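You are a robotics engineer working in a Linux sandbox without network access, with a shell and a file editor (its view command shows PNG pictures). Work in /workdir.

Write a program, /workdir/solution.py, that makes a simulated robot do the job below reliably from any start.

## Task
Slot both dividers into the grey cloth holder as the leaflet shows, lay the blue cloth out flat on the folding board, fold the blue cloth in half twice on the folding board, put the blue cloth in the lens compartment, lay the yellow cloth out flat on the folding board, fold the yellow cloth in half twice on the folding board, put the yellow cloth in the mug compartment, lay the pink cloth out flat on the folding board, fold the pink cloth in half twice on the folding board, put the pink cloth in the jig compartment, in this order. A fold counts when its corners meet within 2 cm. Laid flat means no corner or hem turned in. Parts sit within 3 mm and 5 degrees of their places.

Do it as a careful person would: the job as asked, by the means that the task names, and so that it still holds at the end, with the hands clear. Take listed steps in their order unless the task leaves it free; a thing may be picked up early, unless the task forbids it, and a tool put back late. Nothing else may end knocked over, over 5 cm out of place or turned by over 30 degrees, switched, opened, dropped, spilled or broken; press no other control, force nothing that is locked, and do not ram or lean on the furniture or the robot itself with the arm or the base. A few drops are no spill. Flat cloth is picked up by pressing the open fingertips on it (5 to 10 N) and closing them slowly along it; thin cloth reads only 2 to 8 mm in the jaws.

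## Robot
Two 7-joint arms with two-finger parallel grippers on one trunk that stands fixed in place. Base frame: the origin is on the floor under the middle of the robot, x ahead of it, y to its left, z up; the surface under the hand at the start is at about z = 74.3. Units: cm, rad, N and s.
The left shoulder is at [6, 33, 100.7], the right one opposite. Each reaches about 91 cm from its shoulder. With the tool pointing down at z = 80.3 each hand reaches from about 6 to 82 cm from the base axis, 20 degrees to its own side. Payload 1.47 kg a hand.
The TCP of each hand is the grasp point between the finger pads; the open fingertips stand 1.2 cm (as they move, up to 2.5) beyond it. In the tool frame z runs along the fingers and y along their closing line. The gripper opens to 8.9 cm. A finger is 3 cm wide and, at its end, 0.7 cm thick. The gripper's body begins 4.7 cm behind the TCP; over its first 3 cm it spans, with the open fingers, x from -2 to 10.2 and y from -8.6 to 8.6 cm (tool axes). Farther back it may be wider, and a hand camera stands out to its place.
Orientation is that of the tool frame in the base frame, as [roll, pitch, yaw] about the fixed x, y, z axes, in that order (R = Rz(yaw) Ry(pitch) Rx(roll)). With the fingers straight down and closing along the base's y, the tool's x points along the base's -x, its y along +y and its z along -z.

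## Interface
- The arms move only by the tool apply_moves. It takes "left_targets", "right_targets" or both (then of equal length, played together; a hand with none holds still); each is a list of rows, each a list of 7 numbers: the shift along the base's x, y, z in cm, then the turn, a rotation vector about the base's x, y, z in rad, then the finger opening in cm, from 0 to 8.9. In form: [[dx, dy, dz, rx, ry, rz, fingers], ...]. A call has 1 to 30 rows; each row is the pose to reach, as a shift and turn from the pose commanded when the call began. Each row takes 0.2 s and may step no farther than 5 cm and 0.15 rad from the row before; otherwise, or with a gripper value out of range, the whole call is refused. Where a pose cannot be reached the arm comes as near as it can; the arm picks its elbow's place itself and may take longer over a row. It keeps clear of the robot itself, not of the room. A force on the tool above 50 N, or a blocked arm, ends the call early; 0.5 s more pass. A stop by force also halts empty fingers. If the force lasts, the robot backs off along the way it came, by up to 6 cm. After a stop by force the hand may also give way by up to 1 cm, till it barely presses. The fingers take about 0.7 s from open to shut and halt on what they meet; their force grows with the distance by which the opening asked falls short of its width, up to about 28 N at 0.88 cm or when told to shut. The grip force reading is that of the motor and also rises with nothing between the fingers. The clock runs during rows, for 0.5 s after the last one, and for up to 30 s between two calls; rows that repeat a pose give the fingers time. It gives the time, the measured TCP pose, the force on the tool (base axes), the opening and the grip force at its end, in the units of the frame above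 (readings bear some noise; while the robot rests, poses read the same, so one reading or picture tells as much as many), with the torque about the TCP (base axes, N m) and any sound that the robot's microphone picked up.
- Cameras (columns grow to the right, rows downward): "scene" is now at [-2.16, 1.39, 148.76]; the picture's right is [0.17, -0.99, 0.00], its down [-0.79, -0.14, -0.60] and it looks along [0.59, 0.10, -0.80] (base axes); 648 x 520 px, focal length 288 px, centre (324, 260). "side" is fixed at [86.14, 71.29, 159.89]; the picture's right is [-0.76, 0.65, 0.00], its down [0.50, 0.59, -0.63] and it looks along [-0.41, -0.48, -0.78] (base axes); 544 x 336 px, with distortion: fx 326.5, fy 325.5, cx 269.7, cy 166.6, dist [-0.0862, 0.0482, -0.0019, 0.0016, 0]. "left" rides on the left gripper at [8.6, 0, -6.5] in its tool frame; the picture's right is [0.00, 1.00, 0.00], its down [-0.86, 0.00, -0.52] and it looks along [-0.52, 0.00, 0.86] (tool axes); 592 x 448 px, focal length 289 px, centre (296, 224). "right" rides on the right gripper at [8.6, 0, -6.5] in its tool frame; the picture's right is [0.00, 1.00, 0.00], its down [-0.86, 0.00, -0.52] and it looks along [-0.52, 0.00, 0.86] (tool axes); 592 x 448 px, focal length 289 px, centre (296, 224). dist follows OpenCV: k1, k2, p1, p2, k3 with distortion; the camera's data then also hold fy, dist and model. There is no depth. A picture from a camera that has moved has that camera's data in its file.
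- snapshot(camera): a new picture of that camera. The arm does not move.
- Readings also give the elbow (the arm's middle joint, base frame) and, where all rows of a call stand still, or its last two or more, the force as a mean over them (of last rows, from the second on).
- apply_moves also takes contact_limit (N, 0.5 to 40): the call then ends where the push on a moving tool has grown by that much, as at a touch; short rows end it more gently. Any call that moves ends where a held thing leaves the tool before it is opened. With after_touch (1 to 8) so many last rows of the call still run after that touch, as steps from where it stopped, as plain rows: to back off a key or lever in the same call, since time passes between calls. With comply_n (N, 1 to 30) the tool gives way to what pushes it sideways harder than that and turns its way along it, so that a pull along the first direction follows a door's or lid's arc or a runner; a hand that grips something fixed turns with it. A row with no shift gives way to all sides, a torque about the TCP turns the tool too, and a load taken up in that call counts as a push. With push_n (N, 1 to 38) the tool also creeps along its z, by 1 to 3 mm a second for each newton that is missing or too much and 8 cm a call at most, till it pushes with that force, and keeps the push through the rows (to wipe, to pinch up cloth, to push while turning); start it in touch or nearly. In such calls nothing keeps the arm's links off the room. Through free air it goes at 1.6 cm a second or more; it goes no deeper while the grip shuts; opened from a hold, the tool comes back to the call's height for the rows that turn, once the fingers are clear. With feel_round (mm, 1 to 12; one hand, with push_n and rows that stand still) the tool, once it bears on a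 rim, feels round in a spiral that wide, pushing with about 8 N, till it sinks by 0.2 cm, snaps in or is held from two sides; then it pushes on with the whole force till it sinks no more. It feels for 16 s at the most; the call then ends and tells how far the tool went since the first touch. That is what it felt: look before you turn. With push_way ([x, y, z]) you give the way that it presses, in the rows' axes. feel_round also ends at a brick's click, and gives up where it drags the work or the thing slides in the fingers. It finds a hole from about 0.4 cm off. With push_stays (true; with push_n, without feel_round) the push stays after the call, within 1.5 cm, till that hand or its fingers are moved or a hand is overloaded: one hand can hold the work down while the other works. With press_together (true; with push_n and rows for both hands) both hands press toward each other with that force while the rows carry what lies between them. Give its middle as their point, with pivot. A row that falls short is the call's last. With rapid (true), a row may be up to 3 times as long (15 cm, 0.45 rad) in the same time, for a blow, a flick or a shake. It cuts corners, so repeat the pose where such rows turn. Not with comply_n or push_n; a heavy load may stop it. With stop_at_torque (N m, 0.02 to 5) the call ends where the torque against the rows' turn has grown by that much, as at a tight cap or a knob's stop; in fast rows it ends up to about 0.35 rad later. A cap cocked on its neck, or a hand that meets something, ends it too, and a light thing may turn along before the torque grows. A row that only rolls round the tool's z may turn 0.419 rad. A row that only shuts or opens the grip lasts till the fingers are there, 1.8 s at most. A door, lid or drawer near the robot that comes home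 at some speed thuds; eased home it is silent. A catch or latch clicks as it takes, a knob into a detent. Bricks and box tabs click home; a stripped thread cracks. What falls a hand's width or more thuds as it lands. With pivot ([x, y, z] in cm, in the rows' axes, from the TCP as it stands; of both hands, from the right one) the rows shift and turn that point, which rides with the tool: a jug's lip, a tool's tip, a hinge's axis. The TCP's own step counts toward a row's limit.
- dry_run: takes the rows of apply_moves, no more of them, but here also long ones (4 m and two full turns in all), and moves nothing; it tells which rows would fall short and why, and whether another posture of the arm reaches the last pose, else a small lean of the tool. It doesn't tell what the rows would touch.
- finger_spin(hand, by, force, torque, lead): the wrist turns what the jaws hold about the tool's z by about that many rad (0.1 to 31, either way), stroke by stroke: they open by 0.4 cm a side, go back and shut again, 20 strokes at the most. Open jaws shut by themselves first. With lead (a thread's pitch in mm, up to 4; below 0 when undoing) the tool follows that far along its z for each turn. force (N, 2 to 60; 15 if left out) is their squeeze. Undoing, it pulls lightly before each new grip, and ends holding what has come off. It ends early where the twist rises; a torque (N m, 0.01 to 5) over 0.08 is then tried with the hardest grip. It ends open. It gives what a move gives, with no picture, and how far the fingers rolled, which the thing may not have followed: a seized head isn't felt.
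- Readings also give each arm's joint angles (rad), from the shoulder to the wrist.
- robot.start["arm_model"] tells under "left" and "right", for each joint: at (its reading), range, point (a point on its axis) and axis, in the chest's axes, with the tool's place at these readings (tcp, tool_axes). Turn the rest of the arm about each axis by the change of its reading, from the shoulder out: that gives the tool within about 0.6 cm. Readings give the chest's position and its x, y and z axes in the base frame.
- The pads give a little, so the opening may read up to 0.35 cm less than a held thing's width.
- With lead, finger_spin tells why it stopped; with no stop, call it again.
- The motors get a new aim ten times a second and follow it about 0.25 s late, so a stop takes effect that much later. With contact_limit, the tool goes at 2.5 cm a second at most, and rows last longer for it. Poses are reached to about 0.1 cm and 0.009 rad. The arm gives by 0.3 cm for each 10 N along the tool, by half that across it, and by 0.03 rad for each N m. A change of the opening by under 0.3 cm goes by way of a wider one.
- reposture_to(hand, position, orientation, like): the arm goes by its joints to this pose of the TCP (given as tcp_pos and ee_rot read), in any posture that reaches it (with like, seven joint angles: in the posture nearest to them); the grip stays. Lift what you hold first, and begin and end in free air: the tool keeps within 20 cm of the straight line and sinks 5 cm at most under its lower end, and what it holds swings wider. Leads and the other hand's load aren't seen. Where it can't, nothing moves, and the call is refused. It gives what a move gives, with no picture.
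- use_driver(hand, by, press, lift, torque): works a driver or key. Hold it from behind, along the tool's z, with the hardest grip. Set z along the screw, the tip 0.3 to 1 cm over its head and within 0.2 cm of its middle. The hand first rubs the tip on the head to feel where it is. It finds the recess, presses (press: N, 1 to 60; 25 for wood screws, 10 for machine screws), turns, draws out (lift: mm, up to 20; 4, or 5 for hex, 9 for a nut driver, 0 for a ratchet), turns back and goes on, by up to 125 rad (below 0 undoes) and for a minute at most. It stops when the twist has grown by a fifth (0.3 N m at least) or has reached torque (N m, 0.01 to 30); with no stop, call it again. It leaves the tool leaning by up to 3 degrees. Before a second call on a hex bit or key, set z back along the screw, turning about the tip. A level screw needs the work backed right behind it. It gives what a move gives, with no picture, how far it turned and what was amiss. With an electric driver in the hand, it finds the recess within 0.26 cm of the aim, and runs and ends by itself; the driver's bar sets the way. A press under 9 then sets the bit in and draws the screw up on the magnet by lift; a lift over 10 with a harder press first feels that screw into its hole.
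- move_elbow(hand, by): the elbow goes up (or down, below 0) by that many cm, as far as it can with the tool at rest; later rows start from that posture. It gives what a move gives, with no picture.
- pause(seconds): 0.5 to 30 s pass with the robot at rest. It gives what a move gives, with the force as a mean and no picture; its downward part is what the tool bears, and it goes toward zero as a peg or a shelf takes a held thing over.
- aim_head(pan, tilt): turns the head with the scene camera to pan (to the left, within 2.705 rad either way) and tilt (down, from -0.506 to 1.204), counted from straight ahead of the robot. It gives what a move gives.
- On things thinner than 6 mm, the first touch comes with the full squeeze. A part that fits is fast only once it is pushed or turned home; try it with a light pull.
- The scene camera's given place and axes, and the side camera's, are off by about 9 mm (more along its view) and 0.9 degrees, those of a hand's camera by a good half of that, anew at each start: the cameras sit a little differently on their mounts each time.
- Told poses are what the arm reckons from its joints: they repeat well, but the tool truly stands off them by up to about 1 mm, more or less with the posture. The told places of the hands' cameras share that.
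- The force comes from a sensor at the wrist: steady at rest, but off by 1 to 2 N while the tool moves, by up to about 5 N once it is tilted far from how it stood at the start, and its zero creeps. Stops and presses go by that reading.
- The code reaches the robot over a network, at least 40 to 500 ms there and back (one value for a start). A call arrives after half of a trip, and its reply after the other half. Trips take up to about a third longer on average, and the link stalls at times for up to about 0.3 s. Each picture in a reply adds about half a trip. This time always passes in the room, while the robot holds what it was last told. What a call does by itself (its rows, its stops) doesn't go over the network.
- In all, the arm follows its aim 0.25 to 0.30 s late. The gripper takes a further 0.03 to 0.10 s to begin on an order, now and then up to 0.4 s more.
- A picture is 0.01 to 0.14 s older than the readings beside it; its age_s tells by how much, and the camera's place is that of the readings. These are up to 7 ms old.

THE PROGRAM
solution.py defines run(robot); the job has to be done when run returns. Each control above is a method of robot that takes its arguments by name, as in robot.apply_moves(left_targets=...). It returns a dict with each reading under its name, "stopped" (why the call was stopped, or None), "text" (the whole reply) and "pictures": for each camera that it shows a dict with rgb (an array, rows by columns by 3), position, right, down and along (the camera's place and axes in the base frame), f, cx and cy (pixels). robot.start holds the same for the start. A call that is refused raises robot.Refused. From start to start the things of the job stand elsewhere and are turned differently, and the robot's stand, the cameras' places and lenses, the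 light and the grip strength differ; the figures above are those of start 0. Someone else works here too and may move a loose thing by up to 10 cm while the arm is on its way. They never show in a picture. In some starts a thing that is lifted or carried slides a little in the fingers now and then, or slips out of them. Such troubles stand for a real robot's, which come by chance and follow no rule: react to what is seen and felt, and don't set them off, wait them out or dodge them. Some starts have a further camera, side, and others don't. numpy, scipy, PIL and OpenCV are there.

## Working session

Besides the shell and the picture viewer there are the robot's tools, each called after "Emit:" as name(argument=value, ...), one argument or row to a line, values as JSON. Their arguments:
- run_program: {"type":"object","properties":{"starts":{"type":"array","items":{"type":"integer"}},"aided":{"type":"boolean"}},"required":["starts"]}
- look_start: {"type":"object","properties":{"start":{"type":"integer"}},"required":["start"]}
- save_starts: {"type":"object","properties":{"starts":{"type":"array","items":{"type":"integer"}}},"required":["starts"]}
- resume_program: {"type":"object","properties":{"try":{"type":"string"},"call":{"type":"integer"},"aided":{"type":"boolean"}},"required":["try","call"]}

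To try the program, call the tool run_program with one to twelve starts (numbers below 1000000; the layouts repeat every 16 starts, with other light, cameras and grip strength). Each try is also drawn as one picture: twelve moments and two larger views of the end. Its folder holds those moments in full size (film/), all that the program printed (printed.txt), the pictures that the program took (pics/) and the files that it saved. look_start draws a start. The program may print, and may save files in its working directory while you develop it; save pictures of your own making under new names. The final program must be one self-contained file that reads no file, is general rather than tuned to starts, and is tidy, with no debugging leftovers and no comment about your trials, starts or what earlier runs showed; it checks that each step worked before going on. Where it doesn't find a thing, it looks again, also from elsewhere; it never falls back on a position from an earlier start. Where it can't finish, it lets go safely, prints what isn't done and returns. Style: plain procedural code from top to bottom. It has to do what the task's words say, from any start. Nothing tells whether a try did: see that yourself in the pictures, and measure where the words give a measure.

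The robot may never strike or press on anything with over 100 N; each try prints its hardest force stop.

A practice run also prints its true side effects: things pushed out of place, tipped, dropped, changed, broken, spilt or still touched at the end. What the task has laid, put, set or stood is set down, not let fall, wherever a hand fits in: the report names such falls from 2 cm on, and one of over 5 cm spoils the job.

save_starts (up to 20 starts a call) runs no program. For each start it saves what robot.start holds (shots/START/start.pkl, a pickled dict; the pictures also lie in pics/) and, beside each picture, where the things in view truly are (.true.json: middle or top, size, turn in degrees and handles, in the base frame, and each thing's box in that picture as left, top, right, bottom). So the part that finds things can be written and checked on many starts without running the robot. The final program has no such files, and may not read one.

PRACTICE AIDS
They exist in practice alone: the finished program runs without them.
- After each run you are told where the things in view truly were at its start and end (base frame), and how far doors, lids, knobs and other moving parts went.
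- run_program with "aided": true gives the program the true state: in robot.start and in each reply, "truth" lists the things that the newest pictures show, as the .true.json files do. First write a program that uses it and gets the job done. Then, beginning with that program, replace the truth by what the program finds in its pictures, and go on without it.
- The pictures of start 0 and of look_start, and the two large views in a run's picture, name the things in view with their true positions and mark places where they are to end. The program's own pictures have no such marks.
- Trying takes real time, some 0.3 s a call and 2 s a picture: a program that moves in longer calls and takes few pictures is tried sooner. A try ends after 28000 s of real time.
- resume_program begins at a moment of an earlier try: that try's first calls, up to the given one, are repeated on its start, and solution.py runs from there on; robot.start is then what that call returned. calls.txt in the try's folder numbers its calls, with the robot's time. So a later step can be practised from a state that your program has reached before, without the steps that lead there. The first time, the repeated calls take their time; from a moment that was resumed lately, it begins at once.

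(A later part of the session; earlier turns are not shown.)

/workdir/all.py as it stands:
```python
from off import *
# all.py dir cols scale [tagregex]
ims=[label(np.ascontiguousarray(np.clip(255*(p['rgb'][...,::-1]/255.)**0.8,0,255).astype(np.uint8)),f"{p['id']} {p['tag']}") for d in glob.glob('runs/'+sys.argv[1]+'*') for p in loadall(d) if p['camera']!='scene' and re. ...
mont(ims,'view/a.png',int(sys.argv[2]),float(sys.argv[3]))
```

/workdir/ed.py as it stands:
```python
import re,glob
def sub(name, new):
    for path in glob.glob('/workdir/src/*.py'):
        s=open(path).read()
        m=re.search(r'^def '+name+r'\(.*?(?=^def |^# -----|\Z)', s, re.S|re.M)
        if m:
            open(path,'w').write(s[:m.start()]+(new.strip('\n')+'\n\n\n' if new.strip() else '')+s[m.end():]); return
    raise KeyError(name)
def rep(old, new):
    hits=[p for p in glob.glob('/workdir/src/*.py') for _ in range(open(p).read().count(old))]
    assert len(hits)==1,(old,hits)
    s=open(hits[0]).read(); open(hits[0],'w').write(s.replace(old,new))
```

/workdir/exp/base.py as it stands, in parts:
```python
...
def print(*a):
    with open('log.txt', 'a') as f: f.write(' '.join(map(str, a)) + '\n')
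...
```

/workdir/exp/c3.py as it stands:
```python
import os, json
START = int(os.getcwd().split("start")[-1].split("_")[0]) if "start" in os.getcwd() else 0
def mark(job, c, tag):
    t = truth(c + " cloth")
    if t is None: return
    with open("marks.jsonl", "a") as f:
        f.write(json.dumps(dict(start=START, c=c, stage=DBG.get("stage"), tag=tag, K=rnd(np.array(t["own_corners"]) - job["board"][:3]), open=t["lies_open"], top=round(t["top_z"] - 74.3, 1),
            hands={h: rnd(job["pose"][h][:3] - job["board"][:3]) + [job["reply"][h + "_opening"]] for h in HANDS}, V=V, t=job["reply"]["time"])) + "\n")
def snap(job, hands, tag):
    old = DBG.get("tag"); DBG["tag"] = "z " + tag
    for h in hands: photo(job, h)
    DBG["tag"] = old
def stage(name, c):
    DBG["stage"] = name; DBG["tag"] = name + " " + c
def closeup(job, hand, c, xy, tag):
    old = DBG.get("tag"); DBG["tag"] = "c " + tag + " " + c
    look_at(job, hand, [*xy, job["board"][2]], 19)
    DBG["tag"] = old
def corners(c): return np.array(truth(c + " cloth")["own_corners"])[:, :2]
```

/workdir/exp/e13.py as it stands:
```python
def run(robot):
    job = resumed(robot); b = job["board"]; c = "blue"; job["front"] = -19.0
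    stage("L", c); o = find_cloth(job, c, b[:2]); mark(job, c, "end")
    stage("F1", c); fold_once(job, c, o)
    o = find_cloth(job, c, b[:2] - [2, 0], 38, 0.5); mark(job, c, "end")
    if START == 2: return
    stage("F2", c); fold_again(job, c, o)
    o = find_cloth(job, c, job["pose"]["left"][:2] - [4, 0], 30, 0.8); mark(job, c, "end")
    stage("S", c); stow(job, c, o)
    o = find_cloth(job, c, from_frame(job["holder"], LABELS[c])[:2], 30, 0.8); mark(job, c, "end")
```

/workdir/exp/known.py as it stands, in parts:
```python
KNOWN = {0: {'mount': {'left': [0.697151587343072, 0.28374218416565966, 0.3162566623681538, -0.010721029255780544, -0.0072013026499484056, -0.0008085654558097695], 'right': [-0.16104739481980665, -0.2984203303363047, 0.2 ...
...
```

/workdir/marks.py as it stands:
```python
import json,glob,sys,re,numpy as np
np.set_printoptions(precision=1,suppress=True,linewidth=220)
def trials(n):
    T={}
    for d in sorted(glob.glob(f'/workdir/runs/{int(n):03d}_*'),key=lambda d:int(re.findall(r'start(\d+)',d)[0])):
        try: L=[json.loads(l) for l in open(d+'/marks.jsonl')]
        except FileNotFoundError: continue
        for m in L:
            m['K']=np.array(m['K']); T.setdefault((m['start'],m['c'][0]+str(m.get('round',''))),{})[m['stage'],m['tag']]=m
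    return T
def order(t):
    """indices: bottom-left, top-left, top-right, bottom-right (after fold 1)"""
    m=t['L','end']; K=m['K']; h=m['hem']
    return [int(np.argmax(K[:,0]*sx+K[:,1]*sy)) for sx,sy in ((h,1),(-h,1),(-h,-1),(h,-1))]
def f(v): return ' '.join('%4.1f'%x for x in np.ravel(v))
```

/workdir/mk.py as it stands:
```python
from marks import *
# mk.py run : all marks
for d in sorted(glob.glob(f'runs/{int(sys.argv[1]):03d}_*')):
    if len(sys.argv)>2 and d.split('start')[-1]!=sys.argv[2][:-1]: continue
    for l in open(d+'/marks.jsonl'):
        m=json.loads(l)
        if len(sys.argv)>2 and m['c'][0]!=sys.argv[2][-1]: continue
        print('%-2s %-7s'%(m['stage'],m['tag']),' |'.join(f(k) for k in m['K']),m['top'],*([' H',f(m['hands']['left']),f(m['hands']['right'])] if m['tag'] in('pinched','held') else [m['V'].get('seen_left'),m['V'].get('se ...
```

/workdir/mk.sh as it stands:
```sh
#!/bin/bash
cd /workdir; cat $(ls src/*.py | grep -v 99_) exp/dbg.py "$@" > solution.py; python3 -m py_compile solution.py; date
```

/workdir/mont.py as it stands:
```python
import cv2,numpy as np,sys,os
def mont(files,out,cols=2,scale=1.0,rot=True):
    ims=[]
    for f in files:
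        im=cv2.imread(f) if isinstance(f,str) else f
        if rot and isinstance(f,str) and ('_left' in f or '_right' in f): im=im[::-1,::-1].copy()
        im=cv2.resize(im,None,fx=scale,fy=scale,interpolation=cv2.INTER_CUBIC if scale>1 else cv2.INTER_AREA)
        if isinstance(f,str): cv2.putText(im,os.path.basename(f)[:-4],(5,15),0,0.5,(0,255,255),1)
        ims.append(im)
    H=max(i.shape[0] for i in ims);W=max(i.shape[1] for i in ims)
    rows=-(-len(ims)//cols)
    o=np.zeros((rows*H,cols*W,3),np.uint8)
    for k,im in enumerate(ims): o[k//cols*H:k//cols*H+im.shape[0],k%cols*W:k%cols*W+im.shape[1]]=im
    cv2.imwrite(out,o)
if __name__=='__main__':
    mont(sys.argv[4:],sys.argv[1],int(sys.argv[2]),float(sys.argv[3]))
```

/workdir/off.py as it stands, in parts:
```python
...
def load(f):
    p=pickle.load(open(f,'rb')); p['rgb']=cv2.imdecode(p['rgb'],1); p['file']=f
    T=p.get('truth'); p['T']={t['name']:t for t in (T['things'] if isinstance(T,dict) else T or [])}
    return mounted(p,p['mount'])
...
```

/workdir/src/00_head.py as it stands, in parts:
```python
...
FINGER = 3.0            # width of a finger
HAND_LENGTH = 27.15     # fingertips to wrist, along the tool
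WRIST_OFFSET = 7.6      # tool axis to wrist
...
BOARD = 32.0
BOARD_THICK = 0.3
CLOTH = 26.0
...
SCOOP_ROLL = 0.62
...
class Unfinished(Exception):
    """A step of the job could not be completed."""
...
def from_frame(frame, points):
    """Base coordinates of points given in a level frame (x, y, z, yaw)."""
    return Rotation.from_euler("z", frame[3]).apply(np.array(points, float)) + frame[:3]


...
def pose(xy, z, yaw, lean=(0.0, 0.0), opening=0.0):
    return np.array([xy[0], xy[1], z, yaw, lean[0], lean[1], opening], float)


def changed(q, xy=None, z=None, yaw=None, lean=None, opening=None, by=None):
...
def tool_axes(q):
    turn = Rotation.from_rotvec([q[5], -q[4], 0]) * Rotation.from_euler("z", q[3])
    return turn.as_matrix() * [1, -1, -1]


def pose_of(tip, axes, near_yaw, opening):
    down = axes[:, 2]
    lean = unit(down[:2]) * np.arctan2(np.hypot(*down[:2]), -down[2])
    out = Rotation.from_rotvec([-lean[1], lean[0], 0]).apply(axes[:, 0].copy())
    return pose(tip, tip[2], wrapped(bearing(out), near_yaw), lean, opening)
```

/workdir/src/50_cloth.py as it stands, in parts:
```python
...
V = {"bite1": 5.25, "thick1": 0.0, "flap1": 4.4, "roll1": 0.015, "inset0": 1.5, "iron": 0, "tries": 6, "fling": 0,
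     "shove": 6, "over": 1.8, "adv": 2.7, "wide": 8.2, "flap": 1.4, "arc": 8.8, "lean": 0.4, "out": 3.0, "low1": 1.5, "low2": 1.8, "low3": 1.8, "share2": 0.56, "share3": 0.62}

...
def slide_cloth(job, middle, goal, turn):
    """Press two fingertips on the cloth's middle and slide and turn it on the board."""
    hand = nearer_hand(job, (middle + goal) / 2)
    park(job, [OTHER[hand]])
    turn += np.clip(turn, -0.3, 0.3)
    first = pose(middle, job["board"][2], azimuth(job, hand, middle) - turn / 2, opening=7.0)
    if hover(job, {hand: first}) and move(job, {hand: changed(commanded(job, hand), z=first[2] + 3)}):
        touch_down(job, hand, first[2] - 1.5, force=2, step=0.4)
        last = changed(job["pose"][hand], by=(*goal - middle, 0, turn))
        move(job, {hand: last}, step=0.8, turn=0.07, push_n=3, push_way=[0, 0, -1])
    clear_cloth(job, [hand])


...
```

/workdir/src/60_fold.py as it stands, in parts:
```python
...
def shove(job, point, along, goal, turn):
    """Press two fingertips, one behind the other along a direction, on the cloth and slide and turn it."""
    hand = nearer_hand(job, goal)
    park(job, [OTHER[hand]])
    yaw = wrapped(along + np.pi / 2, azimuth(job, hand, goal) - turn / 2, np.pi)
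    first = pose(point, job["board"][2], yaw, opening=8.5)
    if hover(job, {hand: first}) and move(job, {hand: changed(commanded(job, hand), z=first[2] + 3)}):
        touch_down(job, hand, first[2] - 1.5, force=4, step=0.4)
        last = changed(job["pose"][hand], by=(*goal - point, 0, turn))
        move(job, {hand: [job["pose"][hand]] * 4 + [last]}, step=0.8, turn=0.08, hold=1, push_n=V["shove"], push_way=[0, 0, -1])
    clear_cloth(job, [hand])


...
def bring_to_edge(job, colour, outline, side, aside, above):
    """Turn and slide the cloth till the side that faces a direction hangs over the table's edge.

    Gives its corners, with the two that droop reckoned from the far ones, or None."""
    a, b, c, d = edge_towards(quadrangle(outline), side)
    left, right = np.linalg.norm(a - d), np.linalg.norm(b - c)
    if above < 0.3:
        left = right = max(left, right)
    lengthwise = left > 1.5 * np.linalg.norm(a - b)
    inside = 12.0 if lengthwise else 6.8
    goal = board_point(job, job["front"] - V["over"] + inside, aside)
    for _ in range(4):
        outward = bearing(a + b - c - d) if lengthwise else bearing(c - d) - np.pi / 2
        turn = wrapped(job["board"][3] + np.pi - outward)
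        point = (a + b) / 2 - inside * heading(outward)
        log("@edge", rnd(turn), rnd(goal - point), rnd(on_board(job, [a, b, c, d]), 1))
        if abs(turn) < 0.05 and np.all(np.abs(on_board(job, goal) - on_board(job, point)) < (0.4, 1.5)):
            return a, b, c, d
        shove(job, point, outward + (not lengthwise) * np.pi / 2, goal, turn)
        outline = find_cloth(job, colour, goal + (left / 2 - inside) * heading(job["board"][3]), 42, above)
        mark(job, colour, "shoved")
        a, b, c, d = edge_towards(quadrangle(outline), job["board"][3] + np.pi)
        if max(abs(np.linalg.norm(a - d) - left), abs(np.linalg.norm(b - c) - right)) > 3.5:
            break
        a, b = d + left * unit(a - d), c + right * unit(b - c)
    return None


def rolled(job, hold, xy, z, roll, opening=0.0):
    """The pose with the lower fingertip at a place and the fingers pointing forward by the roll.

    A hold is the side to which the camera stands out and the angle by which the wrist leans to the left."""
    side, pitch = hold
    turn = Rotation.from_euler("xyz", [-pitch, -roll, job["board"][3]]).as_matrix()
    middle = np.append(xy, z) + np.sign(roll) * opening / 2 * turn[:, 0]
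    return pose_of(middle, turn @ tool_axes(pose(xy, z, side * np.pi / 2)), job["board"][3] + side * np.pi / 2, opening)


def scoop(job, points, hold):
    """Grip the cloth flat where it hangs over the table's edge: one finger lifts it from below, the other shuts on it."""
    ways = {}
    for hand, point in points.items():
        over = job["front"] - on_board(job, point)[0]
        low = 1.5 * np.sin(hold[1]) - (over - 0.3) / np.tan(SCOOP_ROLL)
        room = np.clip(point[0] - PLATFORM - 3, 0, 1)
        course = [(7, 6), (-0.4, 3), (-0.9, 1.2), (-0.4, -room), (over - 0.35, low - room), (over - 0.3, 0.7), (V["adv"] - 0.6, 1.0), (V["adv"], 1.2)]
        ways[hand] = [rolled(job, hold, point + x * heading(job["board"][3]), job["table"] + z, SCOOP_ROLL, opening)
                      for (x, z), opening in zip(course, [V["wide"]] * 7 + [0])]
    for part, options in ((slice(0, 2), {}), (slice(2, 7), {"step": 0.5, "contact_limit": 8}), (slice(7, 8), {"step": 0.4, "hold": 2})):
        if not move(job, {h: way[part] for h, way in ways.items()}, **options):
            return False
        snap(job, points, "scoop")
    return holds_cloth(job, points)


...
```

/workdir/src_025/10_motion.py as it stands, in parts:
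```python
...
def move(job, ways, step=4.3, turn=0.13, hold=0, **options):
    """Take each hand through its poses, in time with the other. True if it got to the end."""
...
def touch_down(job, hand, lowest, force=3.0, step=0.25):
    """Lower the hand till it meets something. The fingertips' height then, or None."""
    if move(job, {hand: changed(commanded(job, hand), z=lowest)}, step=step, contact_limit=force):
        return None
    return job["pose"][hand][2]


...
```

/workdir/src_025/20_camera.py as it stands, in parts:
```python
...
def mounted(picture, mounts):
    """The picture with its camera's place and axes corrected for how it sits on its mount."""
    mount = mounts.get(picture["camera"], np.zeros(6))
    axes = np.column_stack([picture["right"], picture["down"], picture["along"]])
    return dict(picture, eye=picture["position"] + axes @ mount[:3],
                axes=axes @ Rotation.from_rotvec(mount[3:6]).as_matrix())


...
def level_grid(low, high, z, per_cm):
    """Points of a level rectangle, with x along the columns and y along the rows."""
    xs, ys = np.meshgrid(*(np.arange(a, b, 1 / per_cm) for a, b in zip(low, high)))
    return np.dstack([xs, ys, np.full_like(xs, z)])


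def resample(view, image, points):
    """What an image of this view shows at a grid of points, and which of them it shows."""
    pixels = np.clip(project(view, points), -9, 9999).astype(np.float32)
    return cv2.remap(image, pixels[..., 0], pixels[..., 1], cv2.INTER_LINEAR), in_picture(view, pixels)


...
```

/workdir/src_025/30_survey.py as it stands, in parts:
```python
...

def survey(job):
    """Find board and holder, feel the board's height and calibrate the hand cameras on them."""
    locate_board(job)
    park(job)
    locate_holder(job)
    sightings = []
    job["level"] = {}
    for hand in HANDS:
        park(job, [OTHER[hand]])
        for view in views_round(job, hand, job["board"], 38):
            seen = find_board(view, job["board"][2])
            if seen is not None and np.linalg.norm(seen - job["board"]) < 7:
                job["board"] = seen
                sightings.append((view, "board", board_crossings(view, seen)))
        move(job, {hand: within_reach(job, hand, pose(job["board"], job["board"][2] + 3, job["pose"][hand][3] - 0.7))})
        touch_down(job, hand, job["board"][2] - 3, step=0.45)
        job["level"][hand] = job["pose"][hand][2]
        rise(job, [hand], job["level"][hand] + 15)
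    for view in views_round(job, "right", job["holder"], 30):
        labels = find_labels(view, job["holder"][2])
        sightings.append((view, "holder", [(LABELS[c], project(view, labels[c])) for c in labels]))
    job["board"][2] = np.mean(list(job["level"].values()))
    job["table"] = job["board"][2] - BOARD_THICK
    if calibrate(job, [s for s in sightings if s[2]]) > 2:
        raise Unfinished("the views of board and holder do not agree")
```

Emit:
resume_program(
  try="018_start2",
  call=84,
  aided=true,
)

```text
start 2: the program ran to its end; ended at 244 s after 36 calls; force stops 0; side effects: none; picture: runs/033_start2/film.png
truly, at the start (base frame, cm): green divider middle [59.0, -21.5, 76.6], turned -90.0 degrees; orange divider middle [63.0, -21.5, 76.6], turned -90.0 degrees; blue cloth middle [33.3, 11.3, 75.5], its own corners [[40.1, 2.5, 77.0], [45.5, 19.4, 74.2], [25.6, 20.7, 74.1], [27.1, 0.8, 74.3]], 44% lying open; folding board top [40.0, -21.5, 74.3], turned 90.0 degrees; lens compartment top [33.9, -49.9, 74.4], turned 90.0 degrees; yellow cloth middle [44.8, 8.5, 75.5], its own corners [[39.1, -0.5, 74.1], [48.6, -0.4, 74.1], [50.0, 15.8, 74.1], [39.6, 14.1, 74.1]], 31% lying open; mug compartment top [33.9, -67.1, 74.4], turned 90.0 degrees; pink cloth middle [63.1, 11.5, 74.2], its own corners [[75.2, -3.1, 74.1], [77.8, 22.6, 74.2], [51.7, 25.6, 74.1], [49.7, 0.0, 76.1]], 100% lying open; jig compartment top [51.1, -49.9, 74.4], turned 90.0 degrees; leaflet middle [75.1, -25.8, 87.3], turned -92.0 degrees
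truly, at the end (base frame, cm): green divider middle [59.0, -21.5, 76.6], turned -90.0 degrees; orange divider middle [63.0, -21.5, 76.6], turned -90.0 degrees; blue cloth middle [37.9, -18.9, 74.9], its own corners [[44.6, -32.0, 74.8], [44.9, -6.6, 74.4], [34.1, -16.5, 75.0], [33.0, -19.5, 76.7]], 47% lying open; folding board top [40.0, -21.5, 74.3], turned 90.0 degrees; lens compartment top [33.9, -49.9, 74.4], turned 90.0 degrees; yellow cloth middle [44.7, 8.0, 75.4], its own corners [[44.3, -1.5, 74.1], [48.8, -0.4, 74.1], [50.1, 16.1, 74.1], [38.2, 12.1, 74.2]], 32% lying open; mug compartment top [33.9, -67.1, 74.4], turned 90.0 degrees; pink cloth middle [63.1, 11.5, 74.1], its own corners [[75.2, -3.1, 74.1], [77.8, 22.6, 74.2], [51.7, 25.6, 74.1], [49.9, 0.0, 76.2]], 100% lying open; jig compartment top [51.1, -49.9, 74.4], turned 90.0 degrees
```

```bash
cd /workdir && for r in 32 33; do python3 mk.py $r; grep -h '!!\|@edge' runs/0$r*/log.txt | grep -v 'held thing' | cut -c1-330; done; python3 all.py '03[23]' 7 0.38
```

```text
L  end     12.8 -12.9  0.1 |12.7 12.6  0.1 |-12.8 12.5  0.1 |-11.1 -12.3  0.2 1.1
F1 shoved   4.3 -11.7  0.1 | 4.2 13.7  0.1 |-21.1 13.6 -1.8 |-19.0 -10.6 -1.3 0.9
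F1 shoved   4.5 -11.8  0.1 | 4.6 13.8  0.1 |-20.8 13.8 -0.6 |-19.0 -10.4 -1.2 0.7
F1 shoved   4.8 -11.8  0.1 | 4.8 13.8  0.1 |-20.6 13.8 -0.5 |-19.2 -10.6 -0.8 0.8
F1 shoved   5.2 -11.8  0.1 | 5.0 13.8  0.1 |-20.3 13.7 -0.3 |-19.0 -10.9 -0.2 0.9
@edge -0.01 [-8.71, 1.23] [[-12.8, 12.4], [-11.4, -12.5], [12.5, -12.7], [12.3, 12.5]]
@edge -0.01 [1.02, 0.0] [[-21.9, 13.3], [-21.7, -11.1], [4.1, -11.6], [3.9, 13.7]]
@edge 0.0 [0.69, -0.23] [[-21.5, 13.6], [-21.5, -10.7], [4.3, -11.7], [4.3, 13.7]]
@edge -0.0 [0.5, -0.21] [[-21.4, 13.5], [-21.2, -10.7], [4.5, -11.7], [4.4, 13.8]]
L  end     12.4 -14.7  0.5 |12.7 10.5  0.1 |-12.6 10.9  0.1 |-12.7 -13.4  1.2 1.2
F1 shoved   4.6 -10.5  0.5 | 4.9 14.8  0.1 |-20.6 14.9 -0.5 |-20.8 -9.1  0.2 0.7
F1 shoved   4.7 -10.4  0.5 | 5.0 14.9  0.1 |-20.4 15.1 -0.4 |-20.7 -8.9  0.4 0.7
F1 pinched  4.7 -10.4  0.5 | 4.9 14.9  0.1 |-20.4 14.8 -0.8 |-20.9 -8.8  0.4 1.4  H -18.5  2.9  0.9  0.2 -2.9 -35.9 30.0  8.7
F1 held     4.6 -10.5  0.5 | 4.9 14.9  0.1 |-6.1  5.0  0.7 |-6.9  2.1  2.3 3.2  H  3.2  2.3  1.4  0.2 -2.9 -35.9 30.0  8.7
F1 end      4.6 -10.5  0.5 | 4.9 14.9  0.1 |-5.9  5.0  0.7 |-7.0  2.0  2.4 3.2
@edge 0.02 [-7.96, 4.32] [[-12.6, 11.1], [-13.1, -13.5], [12.1, -14.6], [12.5, 10.4]]
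@edge 0.01 [0.36, 0.29] [[-21.0, 14.7], [-21.3, -9.1], [4.5, -10.3], [4.8, 14.7]]
@edge 0.01 [0.35, 0.08] [[-21.0, 14.8], [-21.3, -8.8], [4.4, -10.3], [4.8, 14.8]]
```

View /workdir/view/a.png

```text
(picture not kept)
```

```bash
cd /workdir; python3 - <<'E'
from ed import *
rep('left = right = CLOTH - 0.2','left = right = max(left, right)')
rep('''        touch_down(job, hand, first[2] - 1.5, force=2, step=0.4)
        last = changed(job["pose"][hand], by=(*goal - point, 0, turn))
        move(job, {hand: [job["pose"][hand]] * 2 + [last]}, step=0.8, turn=0.08, push_n''','''        touch_down(job, hand, first[2] - 1.5, force=4, step=0.4)
        last = changed(job["pose"][hand], by=(*goal - point, 0, turn))
        move(job, {hand: [job["pose"][hand]] * 4 + [last]}, step=0.8, turn=0.08, hold=1, push_n''')
rep('< (0.35, 1.5)','< (0.4, 1.5)')
E
grep -h 'shove' runs/032*/log.txt | cut -c1-200 | sed -n 5,8p; ./mk.sh exp/c3.py exp/known.py exp/e13.py
```

```text
  #7 [bring_to_edge>shove] t=192.5 | r [31.07, 4.75, 73.38, -0.0, 0.01, 0.0] F=[2.3, -0.4, 6.3] o=8.43 g=2.6
  #12 [shove>hover] t=200.7 | r [29.83, 4.6, 84.21, 0.01, -0.0, -0.0] F=[0.3, -0.1, -0.2] o=8.53 g=0.1
  #13 [bring_to_edge>shove] t=201.8 | r [29.86, 4.68, 77.25, 0.01, -0.0, -0.0] F=[0.2, 0.0, -0.1] o=8.53 g=0.0
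  #14 [shove>touch_down] t=205.0 | r [29.99, 4.8, 73.64, 0.01, 0.0, -0.0] F=[0.4, -0.5, 5.8] o=7.63 g=2.8 TOUCH
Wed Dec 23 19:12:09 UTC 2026
```

Emit:
resume_program(
  try="018_start8",
  call=83,
  aided=true,
)

```text
start 8: the program crashed; ended at 217 s after 20 calls; force stops 0; side effects: cl lens cloth is still touched; picture: runs/034_start8/film.png
truly, at the start (base frame, cm): green divider middle [64.0, 3.5, 76.6], turned -90.0 degrees; orange divider middle [68.0, 3.5, 76.6], turned -90.0 degrees; blue cloth middle [39.4, 35.0, 75.8], its own corners [[47.2, 26.9, 74.3], [49.6, 44.0, 75.1], [32.3, 44.8, 76.7], [32.8, 24.0, 74.2]], 47% lying open; folding board top [45.0, 3.5, 74.3], turned 90.0 degrees; lens compartment top [38.9, -24.9, 74.4], turned 90.0 degrees; yellow cloth middle [49.8, 33.5, 75.5], its own corners [[44.5, 24.3, 74.1], [53.7, 24.6, 74.1], [55.0, 40.8, 74.1], [44.6, 39.2, 74.1]], 31% lying open; mug compartment top [38.9, -42.1, 74.4], turned 90.0 degrees; pink cloth middle [65.4, 33.6, 75.3], its own corners [[74.3, 23.5, 74.1], [73.8, 44.3, 74.1], [57.9, 42.8, 74.1], [55.9, 25.4, 74.1]], 50% lying open; jig compartment top [56.1, -24.9, 74.4], turned 90.0 degrees; leaflet middle [81.6, -9.6, 87.3], turned -92.0 degrees
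truly, at the end (base frame, cm): green divider middle [64.0, 3.5, 76.6], turned -90.0 degrees; orange divider middle [68.0, 3.5, 76.6], turned -90.0 degrees; blue cloth middle [36.4, 4.8, 74.5], its own corners [[49.1, -8.2, 74.4], [49.1, 17.2, 74.4], [28.3, 16.5, 76.4], [26.0, -6.7, 75.7]], 94% lying open; folding board top [45.0, 3.5, 74.3], turned 90.0 degrees; lens compartment top [38.9, -24.9, 74.4], turned 90.0 degrees; yellow cloth middle [50.4, 32.5, 75.3], its own corners [[51.6, 22.5, 74.1], [56.7, 24.8, 74.1], [55.0, 41.0, 74.1], [43.2, 35.9, 74.2]], 33% lying open; mug compartment top [38.9, -42.1, 74.4], turned 90.0 degrees; pink cloth middle [65.4, 33.6, 75.3], its own corners [[74.3, 23.5, 74.1], [73.8, 44.3, 74.1], [57.9, 42.8, 74.1], [56.7, 23.7, 74.1]], 51% lying open; jig compartment top [56.1, -24.9, 74.4], turned 90.0 degrees
Traceback (most recent call last):
  File "solution.py", line 1465, in run
    stage("F1", c); fold_once(job, c, o)
                    ~~~~~~~~~^^^^^^^^^^^
  File "solution.py", line 1342, in fold_once
    fold_over(job, colour, figure, {"left": 0.15, "right": 0.85}, (side, 0), V["low1"])
    ~~~~~~~~~^^^^^^^^^^^^^^^^^^^^^^^^^^^^^^^^^^^^^^^^^^^^^^^^^^^^^^^^^^^^^^^^^^^^^^^^^^
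  File "solution.py", line 1324, in fold_over
    raise Unfinished("no grip")
<run_path>.Unfinished: no grip
```

```bash
cd /workdir && ls runs | tail -2; for r in 34; do python3 mk.py $r; grep -h '!!\|@edge' runs/0$r*/log.txt | grep -v 'held thing' | cut -c1-330; done; python3 all.py '034' 7 0.38
```

```text
033_start2
034_start8
L  end     12.8 -12.9  0.1 |12.7 12.6  0.1 |-12.8 12.5  0.1 |-11.1 -12.3  0.2 1.1
F1 shoved   4.2 -11.7  0.1 | 4.2 13.7  0.1 |-21.0 13.6 -1.8 |-19.0 -10.6 -1.3 0.9
@edge -0.01 [-8.71, 1.23] [[-12.8, 12.4], [-11.4, -12.5], [12.5, -12.7], [12.3, 12.5]]
@edge -0.01 [0.32, -0.03] [[-21.2, 13.4], [-21.0, -11.1], [4.1, -11.7], [3.9, 13.7]]
```

View /workdir/view/a.png

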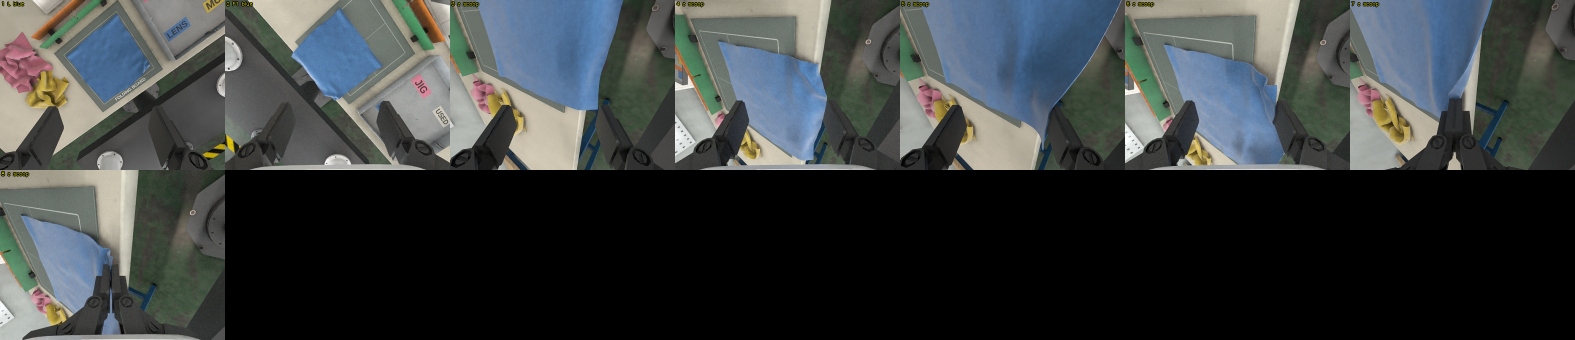

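```bash
cd /workdir && grep -h 'scoop\]\|shove' runs/034*/log.txt | cut -c1-260; python3 all.py '034' 3 0.8 scoop
```

```text
  #3 [shove>park] t=181.7 | l [41.9, 39.53, 104.3, 0.18, -0.0, -0.0] F=[0.7, 0.4, 0.1] o=8.68 g=0.1
  #4 [shove>hover] t=184.8 | r [39.56, 3.45, 84.28, 0.01, 0.0, -0.0] F=[0.0, -0.3, -0.2] o=8.56 g=0.1
  #5 [bring_to_edge>shove] t=185.8 | r [39.6, 3.46, 77.31, 0.01, 0.0, -0.0] F=[0.2, 0.0, -0.2] o=8.56 g=0.1
  #6 [shove>touch_down] t=189.2 | r [39.71, 3.55, 73.42, 0.01, 0.0, 0.0] F=[0.3, 0.0, 2.6] o=8.37 g=1.5 TOUCH
  #7 [bring_to_edge>shove] t=193.1 | r [31.08, 4.76, 73.38, -0.0, 0.01, 0.0] F=[2.0, -1.2, 6.4] o=8.43 g=2.5
  #12 [fold_over>scoop] t=206.0 | l [26.63, 13.26, 79.4, -1.57, 0.62, -0.0] F=[0.2, 0.3, 0.3] o=8.21 g=0.1 | r [26.82, -3.93, 79.35, -1.57, 0.62, 0.0] F=[0.5, 0.0, -0.3] o=8.21 g=0.1
  #15 [fold_over>scoop] t=212.5 | l [29.11, 13.18, 77.29, -1.57, 0.62, -0.0] F=[0.2, 0.0, 0.3] o=8.21 g=0.1 | r [29.23, -3.89, 77.35, -1.57, 0.62, -0.0] F=[0.1, 0.2, -0.7] o=8.21 g=0.1
  #18 [fold_over>scoop] t=216.0 | l [26.38, 13.24, 75.23, -1.57, 0.62, 0.0] F=[0.0, -0.1, 0.1] o=0.0 g=0.1 | r [26.57, -3.96, 75.19, -1.57, 0.62, -0.0] F=[0.3, 0.0, -0.2] o=0.19 g=24.9
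```

View /workdir/view/a.png

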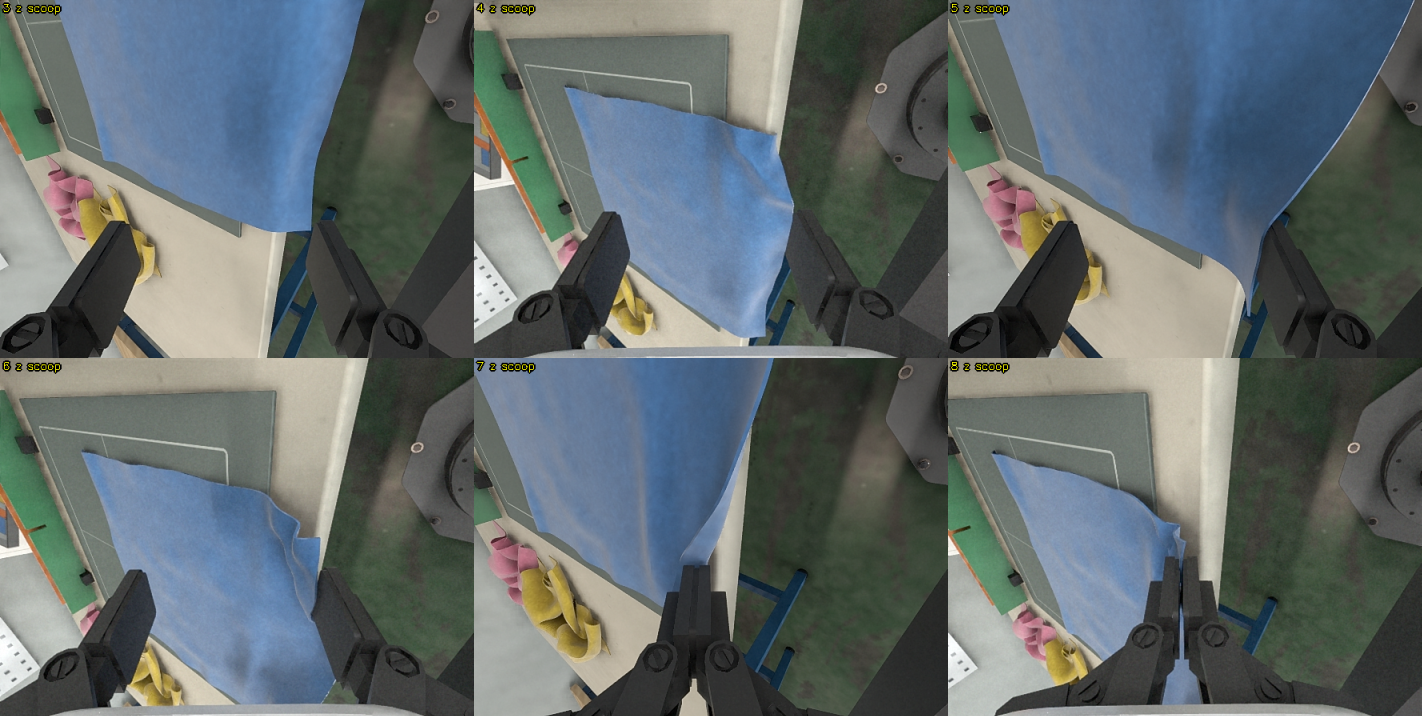

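```bash
cd /workdir && python3 - <<'E'
from ed import *
sub('rolled','''
def rolled(job, hold, xy, z, roll, opening=0.0):
    """The pose with the lower fingertip at a place and the fingers pointing forward by the roll.

    A hold is the side to which the camera stands out and the angle by which the wrist leans to the left."""
    side, pitch = hold
    turn = Rotation.from_euler("xyz", [-pitch, -roll, job["board"][3]]).as_matrix()
    shorter = FINGER_LINK - np.sqrt(FINGER_LINK ** 2 - (opening / 2 - 0.9) ** 2)
    middle = np.append(xy, z) + turn @ [np.sign(roll) * opening / 2, 0, -shorter]
    return pose_of(middle, turn @ tool_axes(pose(xy, z, side * np.pi / 2)), job["board"][3] + side * np.pi / 2, opening)
''')
rep('HAND_LENGTH = 27','FINGER_LINK = 5.5       # the fingers swing on links this long, and so draw back as they open\nHAND_LENGTH = 27')
rep('''(over - 0.35, low - room), (over - 0.3, 0.7), (V["adv"] - 0.6, 1.0), (V["adv"], 1.2)]''','''(over - 0.45, low - room), (over - 0.4, 0.6), (V["adv"] - 0.4, 0.9), (V["adv"], 1.0)]''')
rep('(over - 0.3) / np.tan(SCOOP_ROLL)','(over - 0.5) / np.tan(SCOOP_ROLL)')
rep('"adv": 2.7, "wide": 8.2','"adv": 2.5, "wide": 7.6')
E
./mk.sh exp/c3.py exp/known.py exp/e13.py
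```

```text
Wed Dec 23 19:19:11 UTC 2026
```

Emit:
resume_program(
  try="018_start8",
  call=83,
  aided=true,
)

```text
start 8: the program ran to its end; ended at 354 s after 88 calls; force stops 0; side effects: none; picture: runs/035_start8/film.png
truly, at the start (base frame, cm): green divider middle [64.0, 3.5, 76.6], turned -90.0 degrees; orange divider middle [68.0, 3.5, 76.6], turned -90.0 degrees; blue cloth middle [39.4, 35.0, 75.8], its own corners [[47.2, 26.9, 74.3], [49.6, 44.0, 75.1], [32.3, 44.8, 76.7], [32.8, 24.0, 74.2]], 47% lying open; folding board top [45.0, 3.5, 74.3], turned 90.0 degrees; lens compartment top [38.9, -24.9, 74.4], turned 90.0 degrees; yellow cloth middle [49.8, 33.5, 75.5], its own corners [[44.5, 24.3, 74.1], [53.7, 24.6, 74.1], [55.0, 40.8, 74.1], [44.6, 39.2, 74.1]], 31% lying open; mug compartment top [38.9, -42.1, 74.4], turned 90.0 degrees; pink cloth middle [65.4, 33.6, 75.3], its own corners [[74.3, 23.5, 74.1], [73.8, 44.3, 74.1], [57.9, 42.8, 74.1], [55.9, 25.4, 74.1]], 50% lying open; jig compartment top [56.1, -24.9, 74.4], turned 90.0 degrees; leaflet middle [81.6, -9.6, 87.3], turned -92.0 degrees
truly, at the end (base frame, cm): green divider middle [64.0, 3.5, 76.6], turned -90.0 degrees; orange divider middle [68.0, 3.5, 76.6], turned -90.0 degrees; blue cloth middle [40.6, -24.8, 75.6], its own corners [[46.1, -30.7, 74.8], [45.0, -29.8, 77.1], [47.3, -29.2, 76.2], [46.9, -31.0, 75.9]], 25% lying open; folding board top [45.0, 3.5, 74.3], turned 90.0 degrees; lens compartment top [38.9, -24.9, 74.4], turned 90.0 degrees; yellow cloth middle [50.4, 32.5, 75.3], its own corners [[51.6, 22.5, 74.1], [56.7, 24.8, 74.1], [55.0, 41.0, 74.1], [43.2, 35.9, 74.2]], 33% lying open; mug compartment top [38.9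, -42.1, 74.4], turned 90.0 degrees; pink cloth middle [65.4, 33.6, 75.3], its own corners [[74.3, 23.5, 74.1], [73.8, 44.3, 74.1], [57.9, 42.8, 74.1], [56.7, 23.7, 74.1]], 51% lying open; jig compartment top [56.1, -24.9, 74.4], turned 90.0 degrees
```

```bash
cd /workdir && for r in 35; do python3 mk.py $r; grep -h '!!\|@edge' runs/0$r*/log.txt | grep -v 'held thing' | cut -c1-330; done; python3 all.py '035' 7 0.38
```

```text
L  end     12.8 -12.9  0.1 |12.7 12.6  0.1 |-12.8 12.5  0.1 |-11.1 -12.3  0.2 1.1
F1 shoved   4.3 -11.7  0.1 | 4.3 13.7  0.1 |-21.1 13.6 -1.6 |-19.0 -10.6 -1.3 0.9
F1 pinched  4.3 -11.7  0.1 | 4.3 13.7  0.1 |-20.0 13.4  2.4 |-19.6 -10.3  1.8 2.4  H -18.6  9.8  0.7  0.2 -18.5 -7.3  0.6  0.2
F1 held     4.3 -11.7  0.1 | 4.3 13.7  0.1 | 3.6 13.3  3.4 | 3.3 -10.5  3.0 3.4  H  2.5  9.6  1.5  0.2  2.6 -7.5  1.4  0.2
F1 end      4.3 -11.7  0.1 | 4.4 13.8  0.1 | 5.1 13.7  0.1 | 4.5 -11.0  1.5 1.5
F2 shoved  -20.5 -1.1 -0.6 | 5.1 -1.1  0.1 | 5.2 -1.8  0.1 |-20.1 -1.4  0.9 1.5
F2 pinched -20.4 -1.1  1.3 | 5.1 -1.1  0.1 | 5.1 -1.8  0.1 |-19.5 -1.7  2.3 2.4  H -18.1  3.7  0.6  0.3 -3.0 -35.9 30.1  8.8
F2 held     5.0 -0.6  3.9 | 5.1 -1.2  0.1 | 5.2 -1.9  0.1 | 6.3 -0.8  2.5 4.4  H  3.8  4.2  1.8  0.3 -3.1 -35.9 30.1  8.8
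F2 end      6.7 -0.4  1.9 | 5.1 -1.2  0.1 | 5.1 -2.0  0.1 | 6.8 -1.0  0.1 2.8
S  shoved  -19.2 -2.0  1.4 |-19.7 -0.3 -0.4 |-20.3 -0.4 -0.6 |-19.5 -1.9 -0.7 2.8
S  pinched -18.4 -2.2  1.8 |-19.1 -0.1  0.9 |-19.5 -0.4  1.9 |-19.8 -1.9  1.0 2.8  H -3.0 36.0 30.0  8.9 -18.1  3.0  0.7  0.4
S  held    -8.8 -2.2 19.8 |-10.3 -0.2 19.5 |-9.9 -0.5 20.4 |-10.5 -2.1 19.7 20.6  H -2.9 36.0 30.0  8.9 -9.6  2.9 18.6  0.4
S  held    -5.7 -34.8  9.7 |-7.7 -32.9  9.9 |-7.1 -33.3 10.7 |-7.5 -35.0  9.9 12.0  H -3.0 36.0 30.0  8.9 -7.3 -29.9  8.8  0.4
S  held     1.0 -34.0  2.5 |-1.6 -33.0  3.0 |-1.1 -33.3  3.7 |-0.1 -34.9  2.4 4.6  H -3.0 36.0 30.0  8.9 -1.6 -29.9  1.9  0.4
S  end      1.2 -34.2  0.5 | 0.1 -33.3  2.8 | 2.4 -32.7  1.9 | 2.0 -34.5  1.6 3.7
@edge -0.01 [-8.71, 1.23] [[-12.8, 12.4], [-11.4, -12.5], [12.5, -12.7], [12.3, 12.5]]
@edge -0.0 [0.29, -0.04] [[-21.1, 13.4], [-21.0, -11.0], [4.0, -11.6], [3.9, 13.7]]
@edge -1.59 [-7.29, 4.17] [[-7.3, -11.6], [4.7, -11.7], [4.6, 13.8], [-8.1, 14.7]]
@edge -0.02 [-0.14, -0.14] [[-20.9, 10.3], [-20.4, -1.5], [5.1, -1.4], [5.4, 11.3]]
@edge -1.61 [-14.07, -0.13] [[-6.2, -3.5], [6.8, -1.4], [6.3, 11.1], [-6.9, 10.6]]
@edge -0.02 [0.03, -0.41] [[-21.7, 11.0], [-19.9, -2.0], [-7.4, -1.9], [-7.6, 11.1]]
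```

View /workdir/view/a.png

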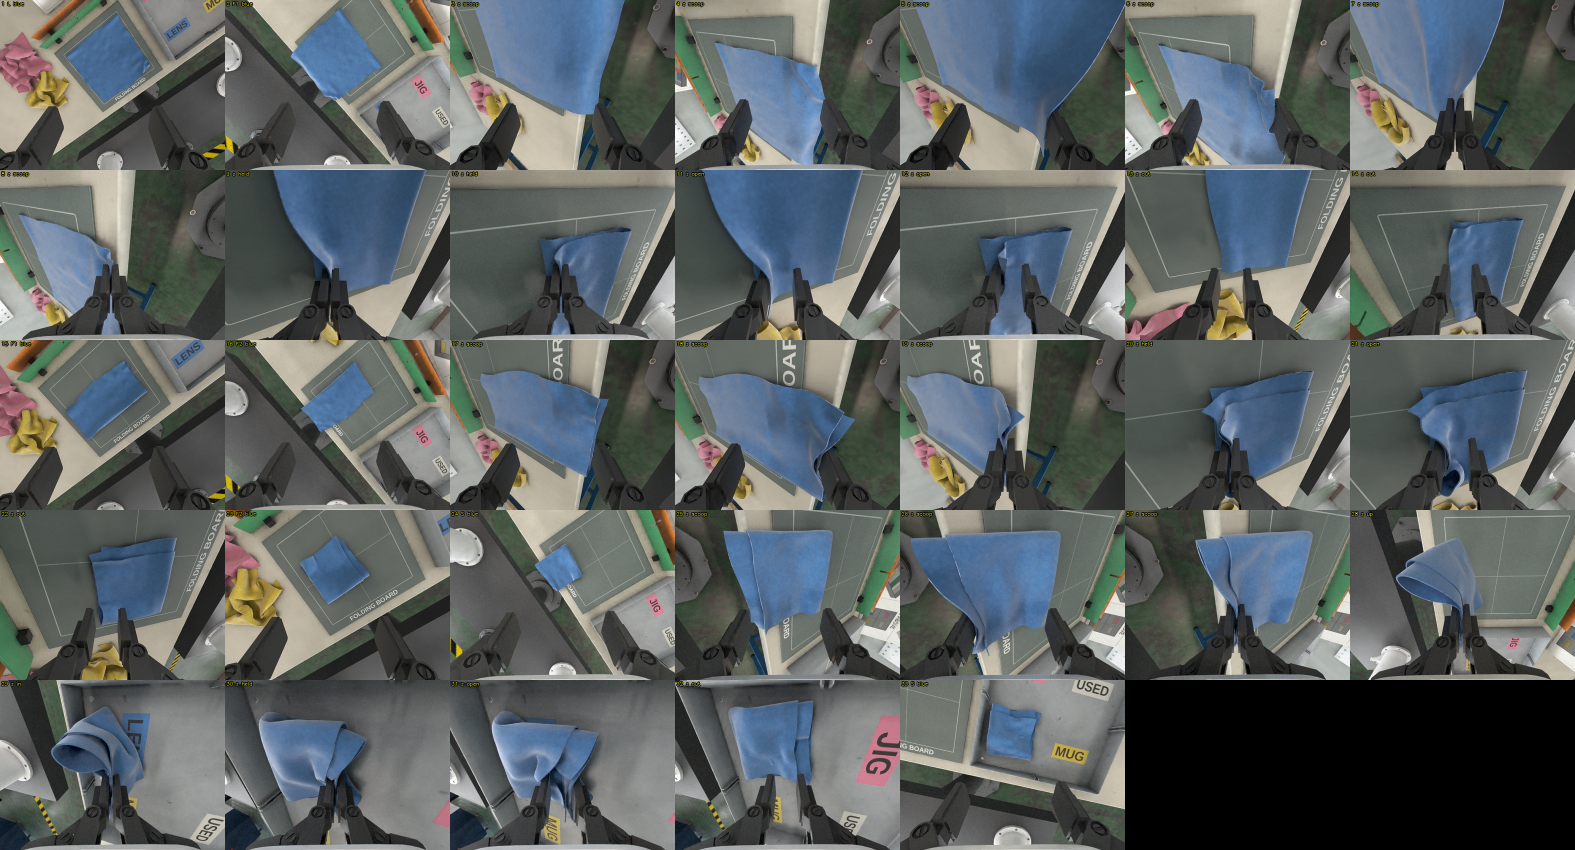

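```bash
cd /workdir
cat off.py | head -30; cat marks.py; python3 - <<'E'
from ed import *
import shutil; shutil.copytree('src','src_035',dirs_exist_ok=True)
rep('''def survey(job):''','''def front_edge(job, pictures):
    """Where the table ends in front of the board: the place along the board's x at which the brightness jumps."""
    local = level_grid((-28, -14), (-BOARD / 2 - 0.7, 14), -BOARD_THICK, 10)
    points = from_frame(job["board"], local.reshape(-1, 3)).reshape(local.shape)
    jumps = 0
    for picture in pictures:
        grey, seen = resample(mounted(picture, job["mount"]), picture["rgb"].astype(np.float32).mean(axis=2), points)
        jumps += (np.diff(grey, axis=1) * (seen[:, 1:] & seen[:, :-1])).sum(axis=0)
    return local[0, np.abs(gaussian_filter1d(jumps, 1)).argmax(), 0] + 0.05


def survey(job):''')
rep('''        raise Unfinished("the views of board and holder do not agree")
''','''        raise Unfinished("the views of board and holder do not agree")
    job["front"] = front_edge(job, [picture for picture, thing, _ in sightings if thing == "board"])
''')
E
python3 - <<'E'
from off import *
exec(open('exp/known.py').read().split('\ndef ')[0])
for d in sorted(glob.glob('runs/018_*')):
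    k=KNOWN[int(d.split('start')[1])]
    job={'board':np.array(k['board']),'mount':{h:np.array(m) for h,m in k['mount'].items()}}
    import pickle
    ps=[]
    for f in sorted(glob.glob(d+'/p*.pkl'))[:14]:
        p=pickle.load(open(f,'rb')); p['rgb']=cv2.imdecode(p['rgb'],1)
        if p['camera']!='scene': ps.append(p)
    print(d[-2:], round(front_edge(job,ps[:8]),2), end='; ')
E
```

```text
"""offline helpers: loads src/*.py into this namespace"""
import glob,pickle,os,sys,re
exec(''.join(open(f).read() for f in sorted(glob.glob('/workdir/src/*.py'))))
from mont import mont
np.set_printoptions(precision=2,suppress=True,linewidth=200)
def load(f):
    p=pickle.load(open(f,'rb')); p['rgb']=cv2.imdecode(p['rgb'],1); p['file']=f
    T=p.get('truth'); p['T']={t['name']:t for t in (T['things'] if isinstance(T,dict) else T or [])}
    return mounted(p,p['mount'])
def loadall(d): return [load(f) for f in sorted(glob.glob(d+'/p[0-9]*.pkl'))]
def runs(n): return sorted(glob.glob(f'/workdir/runs/{int(n):03d}_*'),key=lambda d:int(re.findall(r'start(\d+)',d)[0]))
def up(im):
    """level grid image (x cols, y rows) -> robot's view (x up, y left), BGR"""
    im=im.swapaxes(0,1)[::-1,::-1]
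    return np.ascontiguousarray(im[...,::-1]) if im.ndim==3 else cv2.cvtColor(np.ascontiguousarray(im),cv2.COLOR_GRAY2BGR)
def label(im,t,y=14): cv2.putText(im,str(t),(3,y),0,0.45,(0,0,0),3); cv2.putText(im,str(t),(3,y),0,0.45,(0,255,255),1); return im
def pic(p): return label(np.ascontiguousarray(p['rgb'][::-1,::-1,::-1] if p['camera']!='scene' else p['rgb'][...,::-1]),f"{p['file'][-17:-4]} {p['tag']}")
import json,glob,sys,re,numpy as np
np.set_printoptions(precision=1,suppress=True,linewidth=220)
def trials(n):
    T={}
    for d in sorted(glob.glob(f'/workdir/runs/{int(n):03d}_*'),key=lambda d:int(re.findall(r'start(\d+)',d)[0])):
        try: L=[json.loads(l) for l in open(d+'/marks.jsonl')]
        except FileNotFoundError: continue
        for m in L:
            m['K']=np.array(m['K']); T.setdefault((m['start'],m['c'][0]+str(m.get('round',''))),{})[m['stage'],m['tag']]=m
    return T
def order(t):
    """indices: bottom-left, top-left, top-right, bottom-right (after fold 1)"""
    m=t['L','end']; K=m['K']; h=m['hem']
    return [int(np.argmax(K[:,0]*sx+K[:,1]*sy)) for sx,sy in ((h,1),(-h,1),(-h,-1),(h,-1))]
def f(v): return ' '.join('%4.1f'%x for x in np.ravel(v))
t0 -18.95; t1 -19.05; 10 -18.95; 11 -18.95; t2 -18.95; t3 -18.95; t4 -18.95; t5 -18.95; t6 -18.95; t7 -18.95; t8 -18.95; t9 -18.95; 
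```

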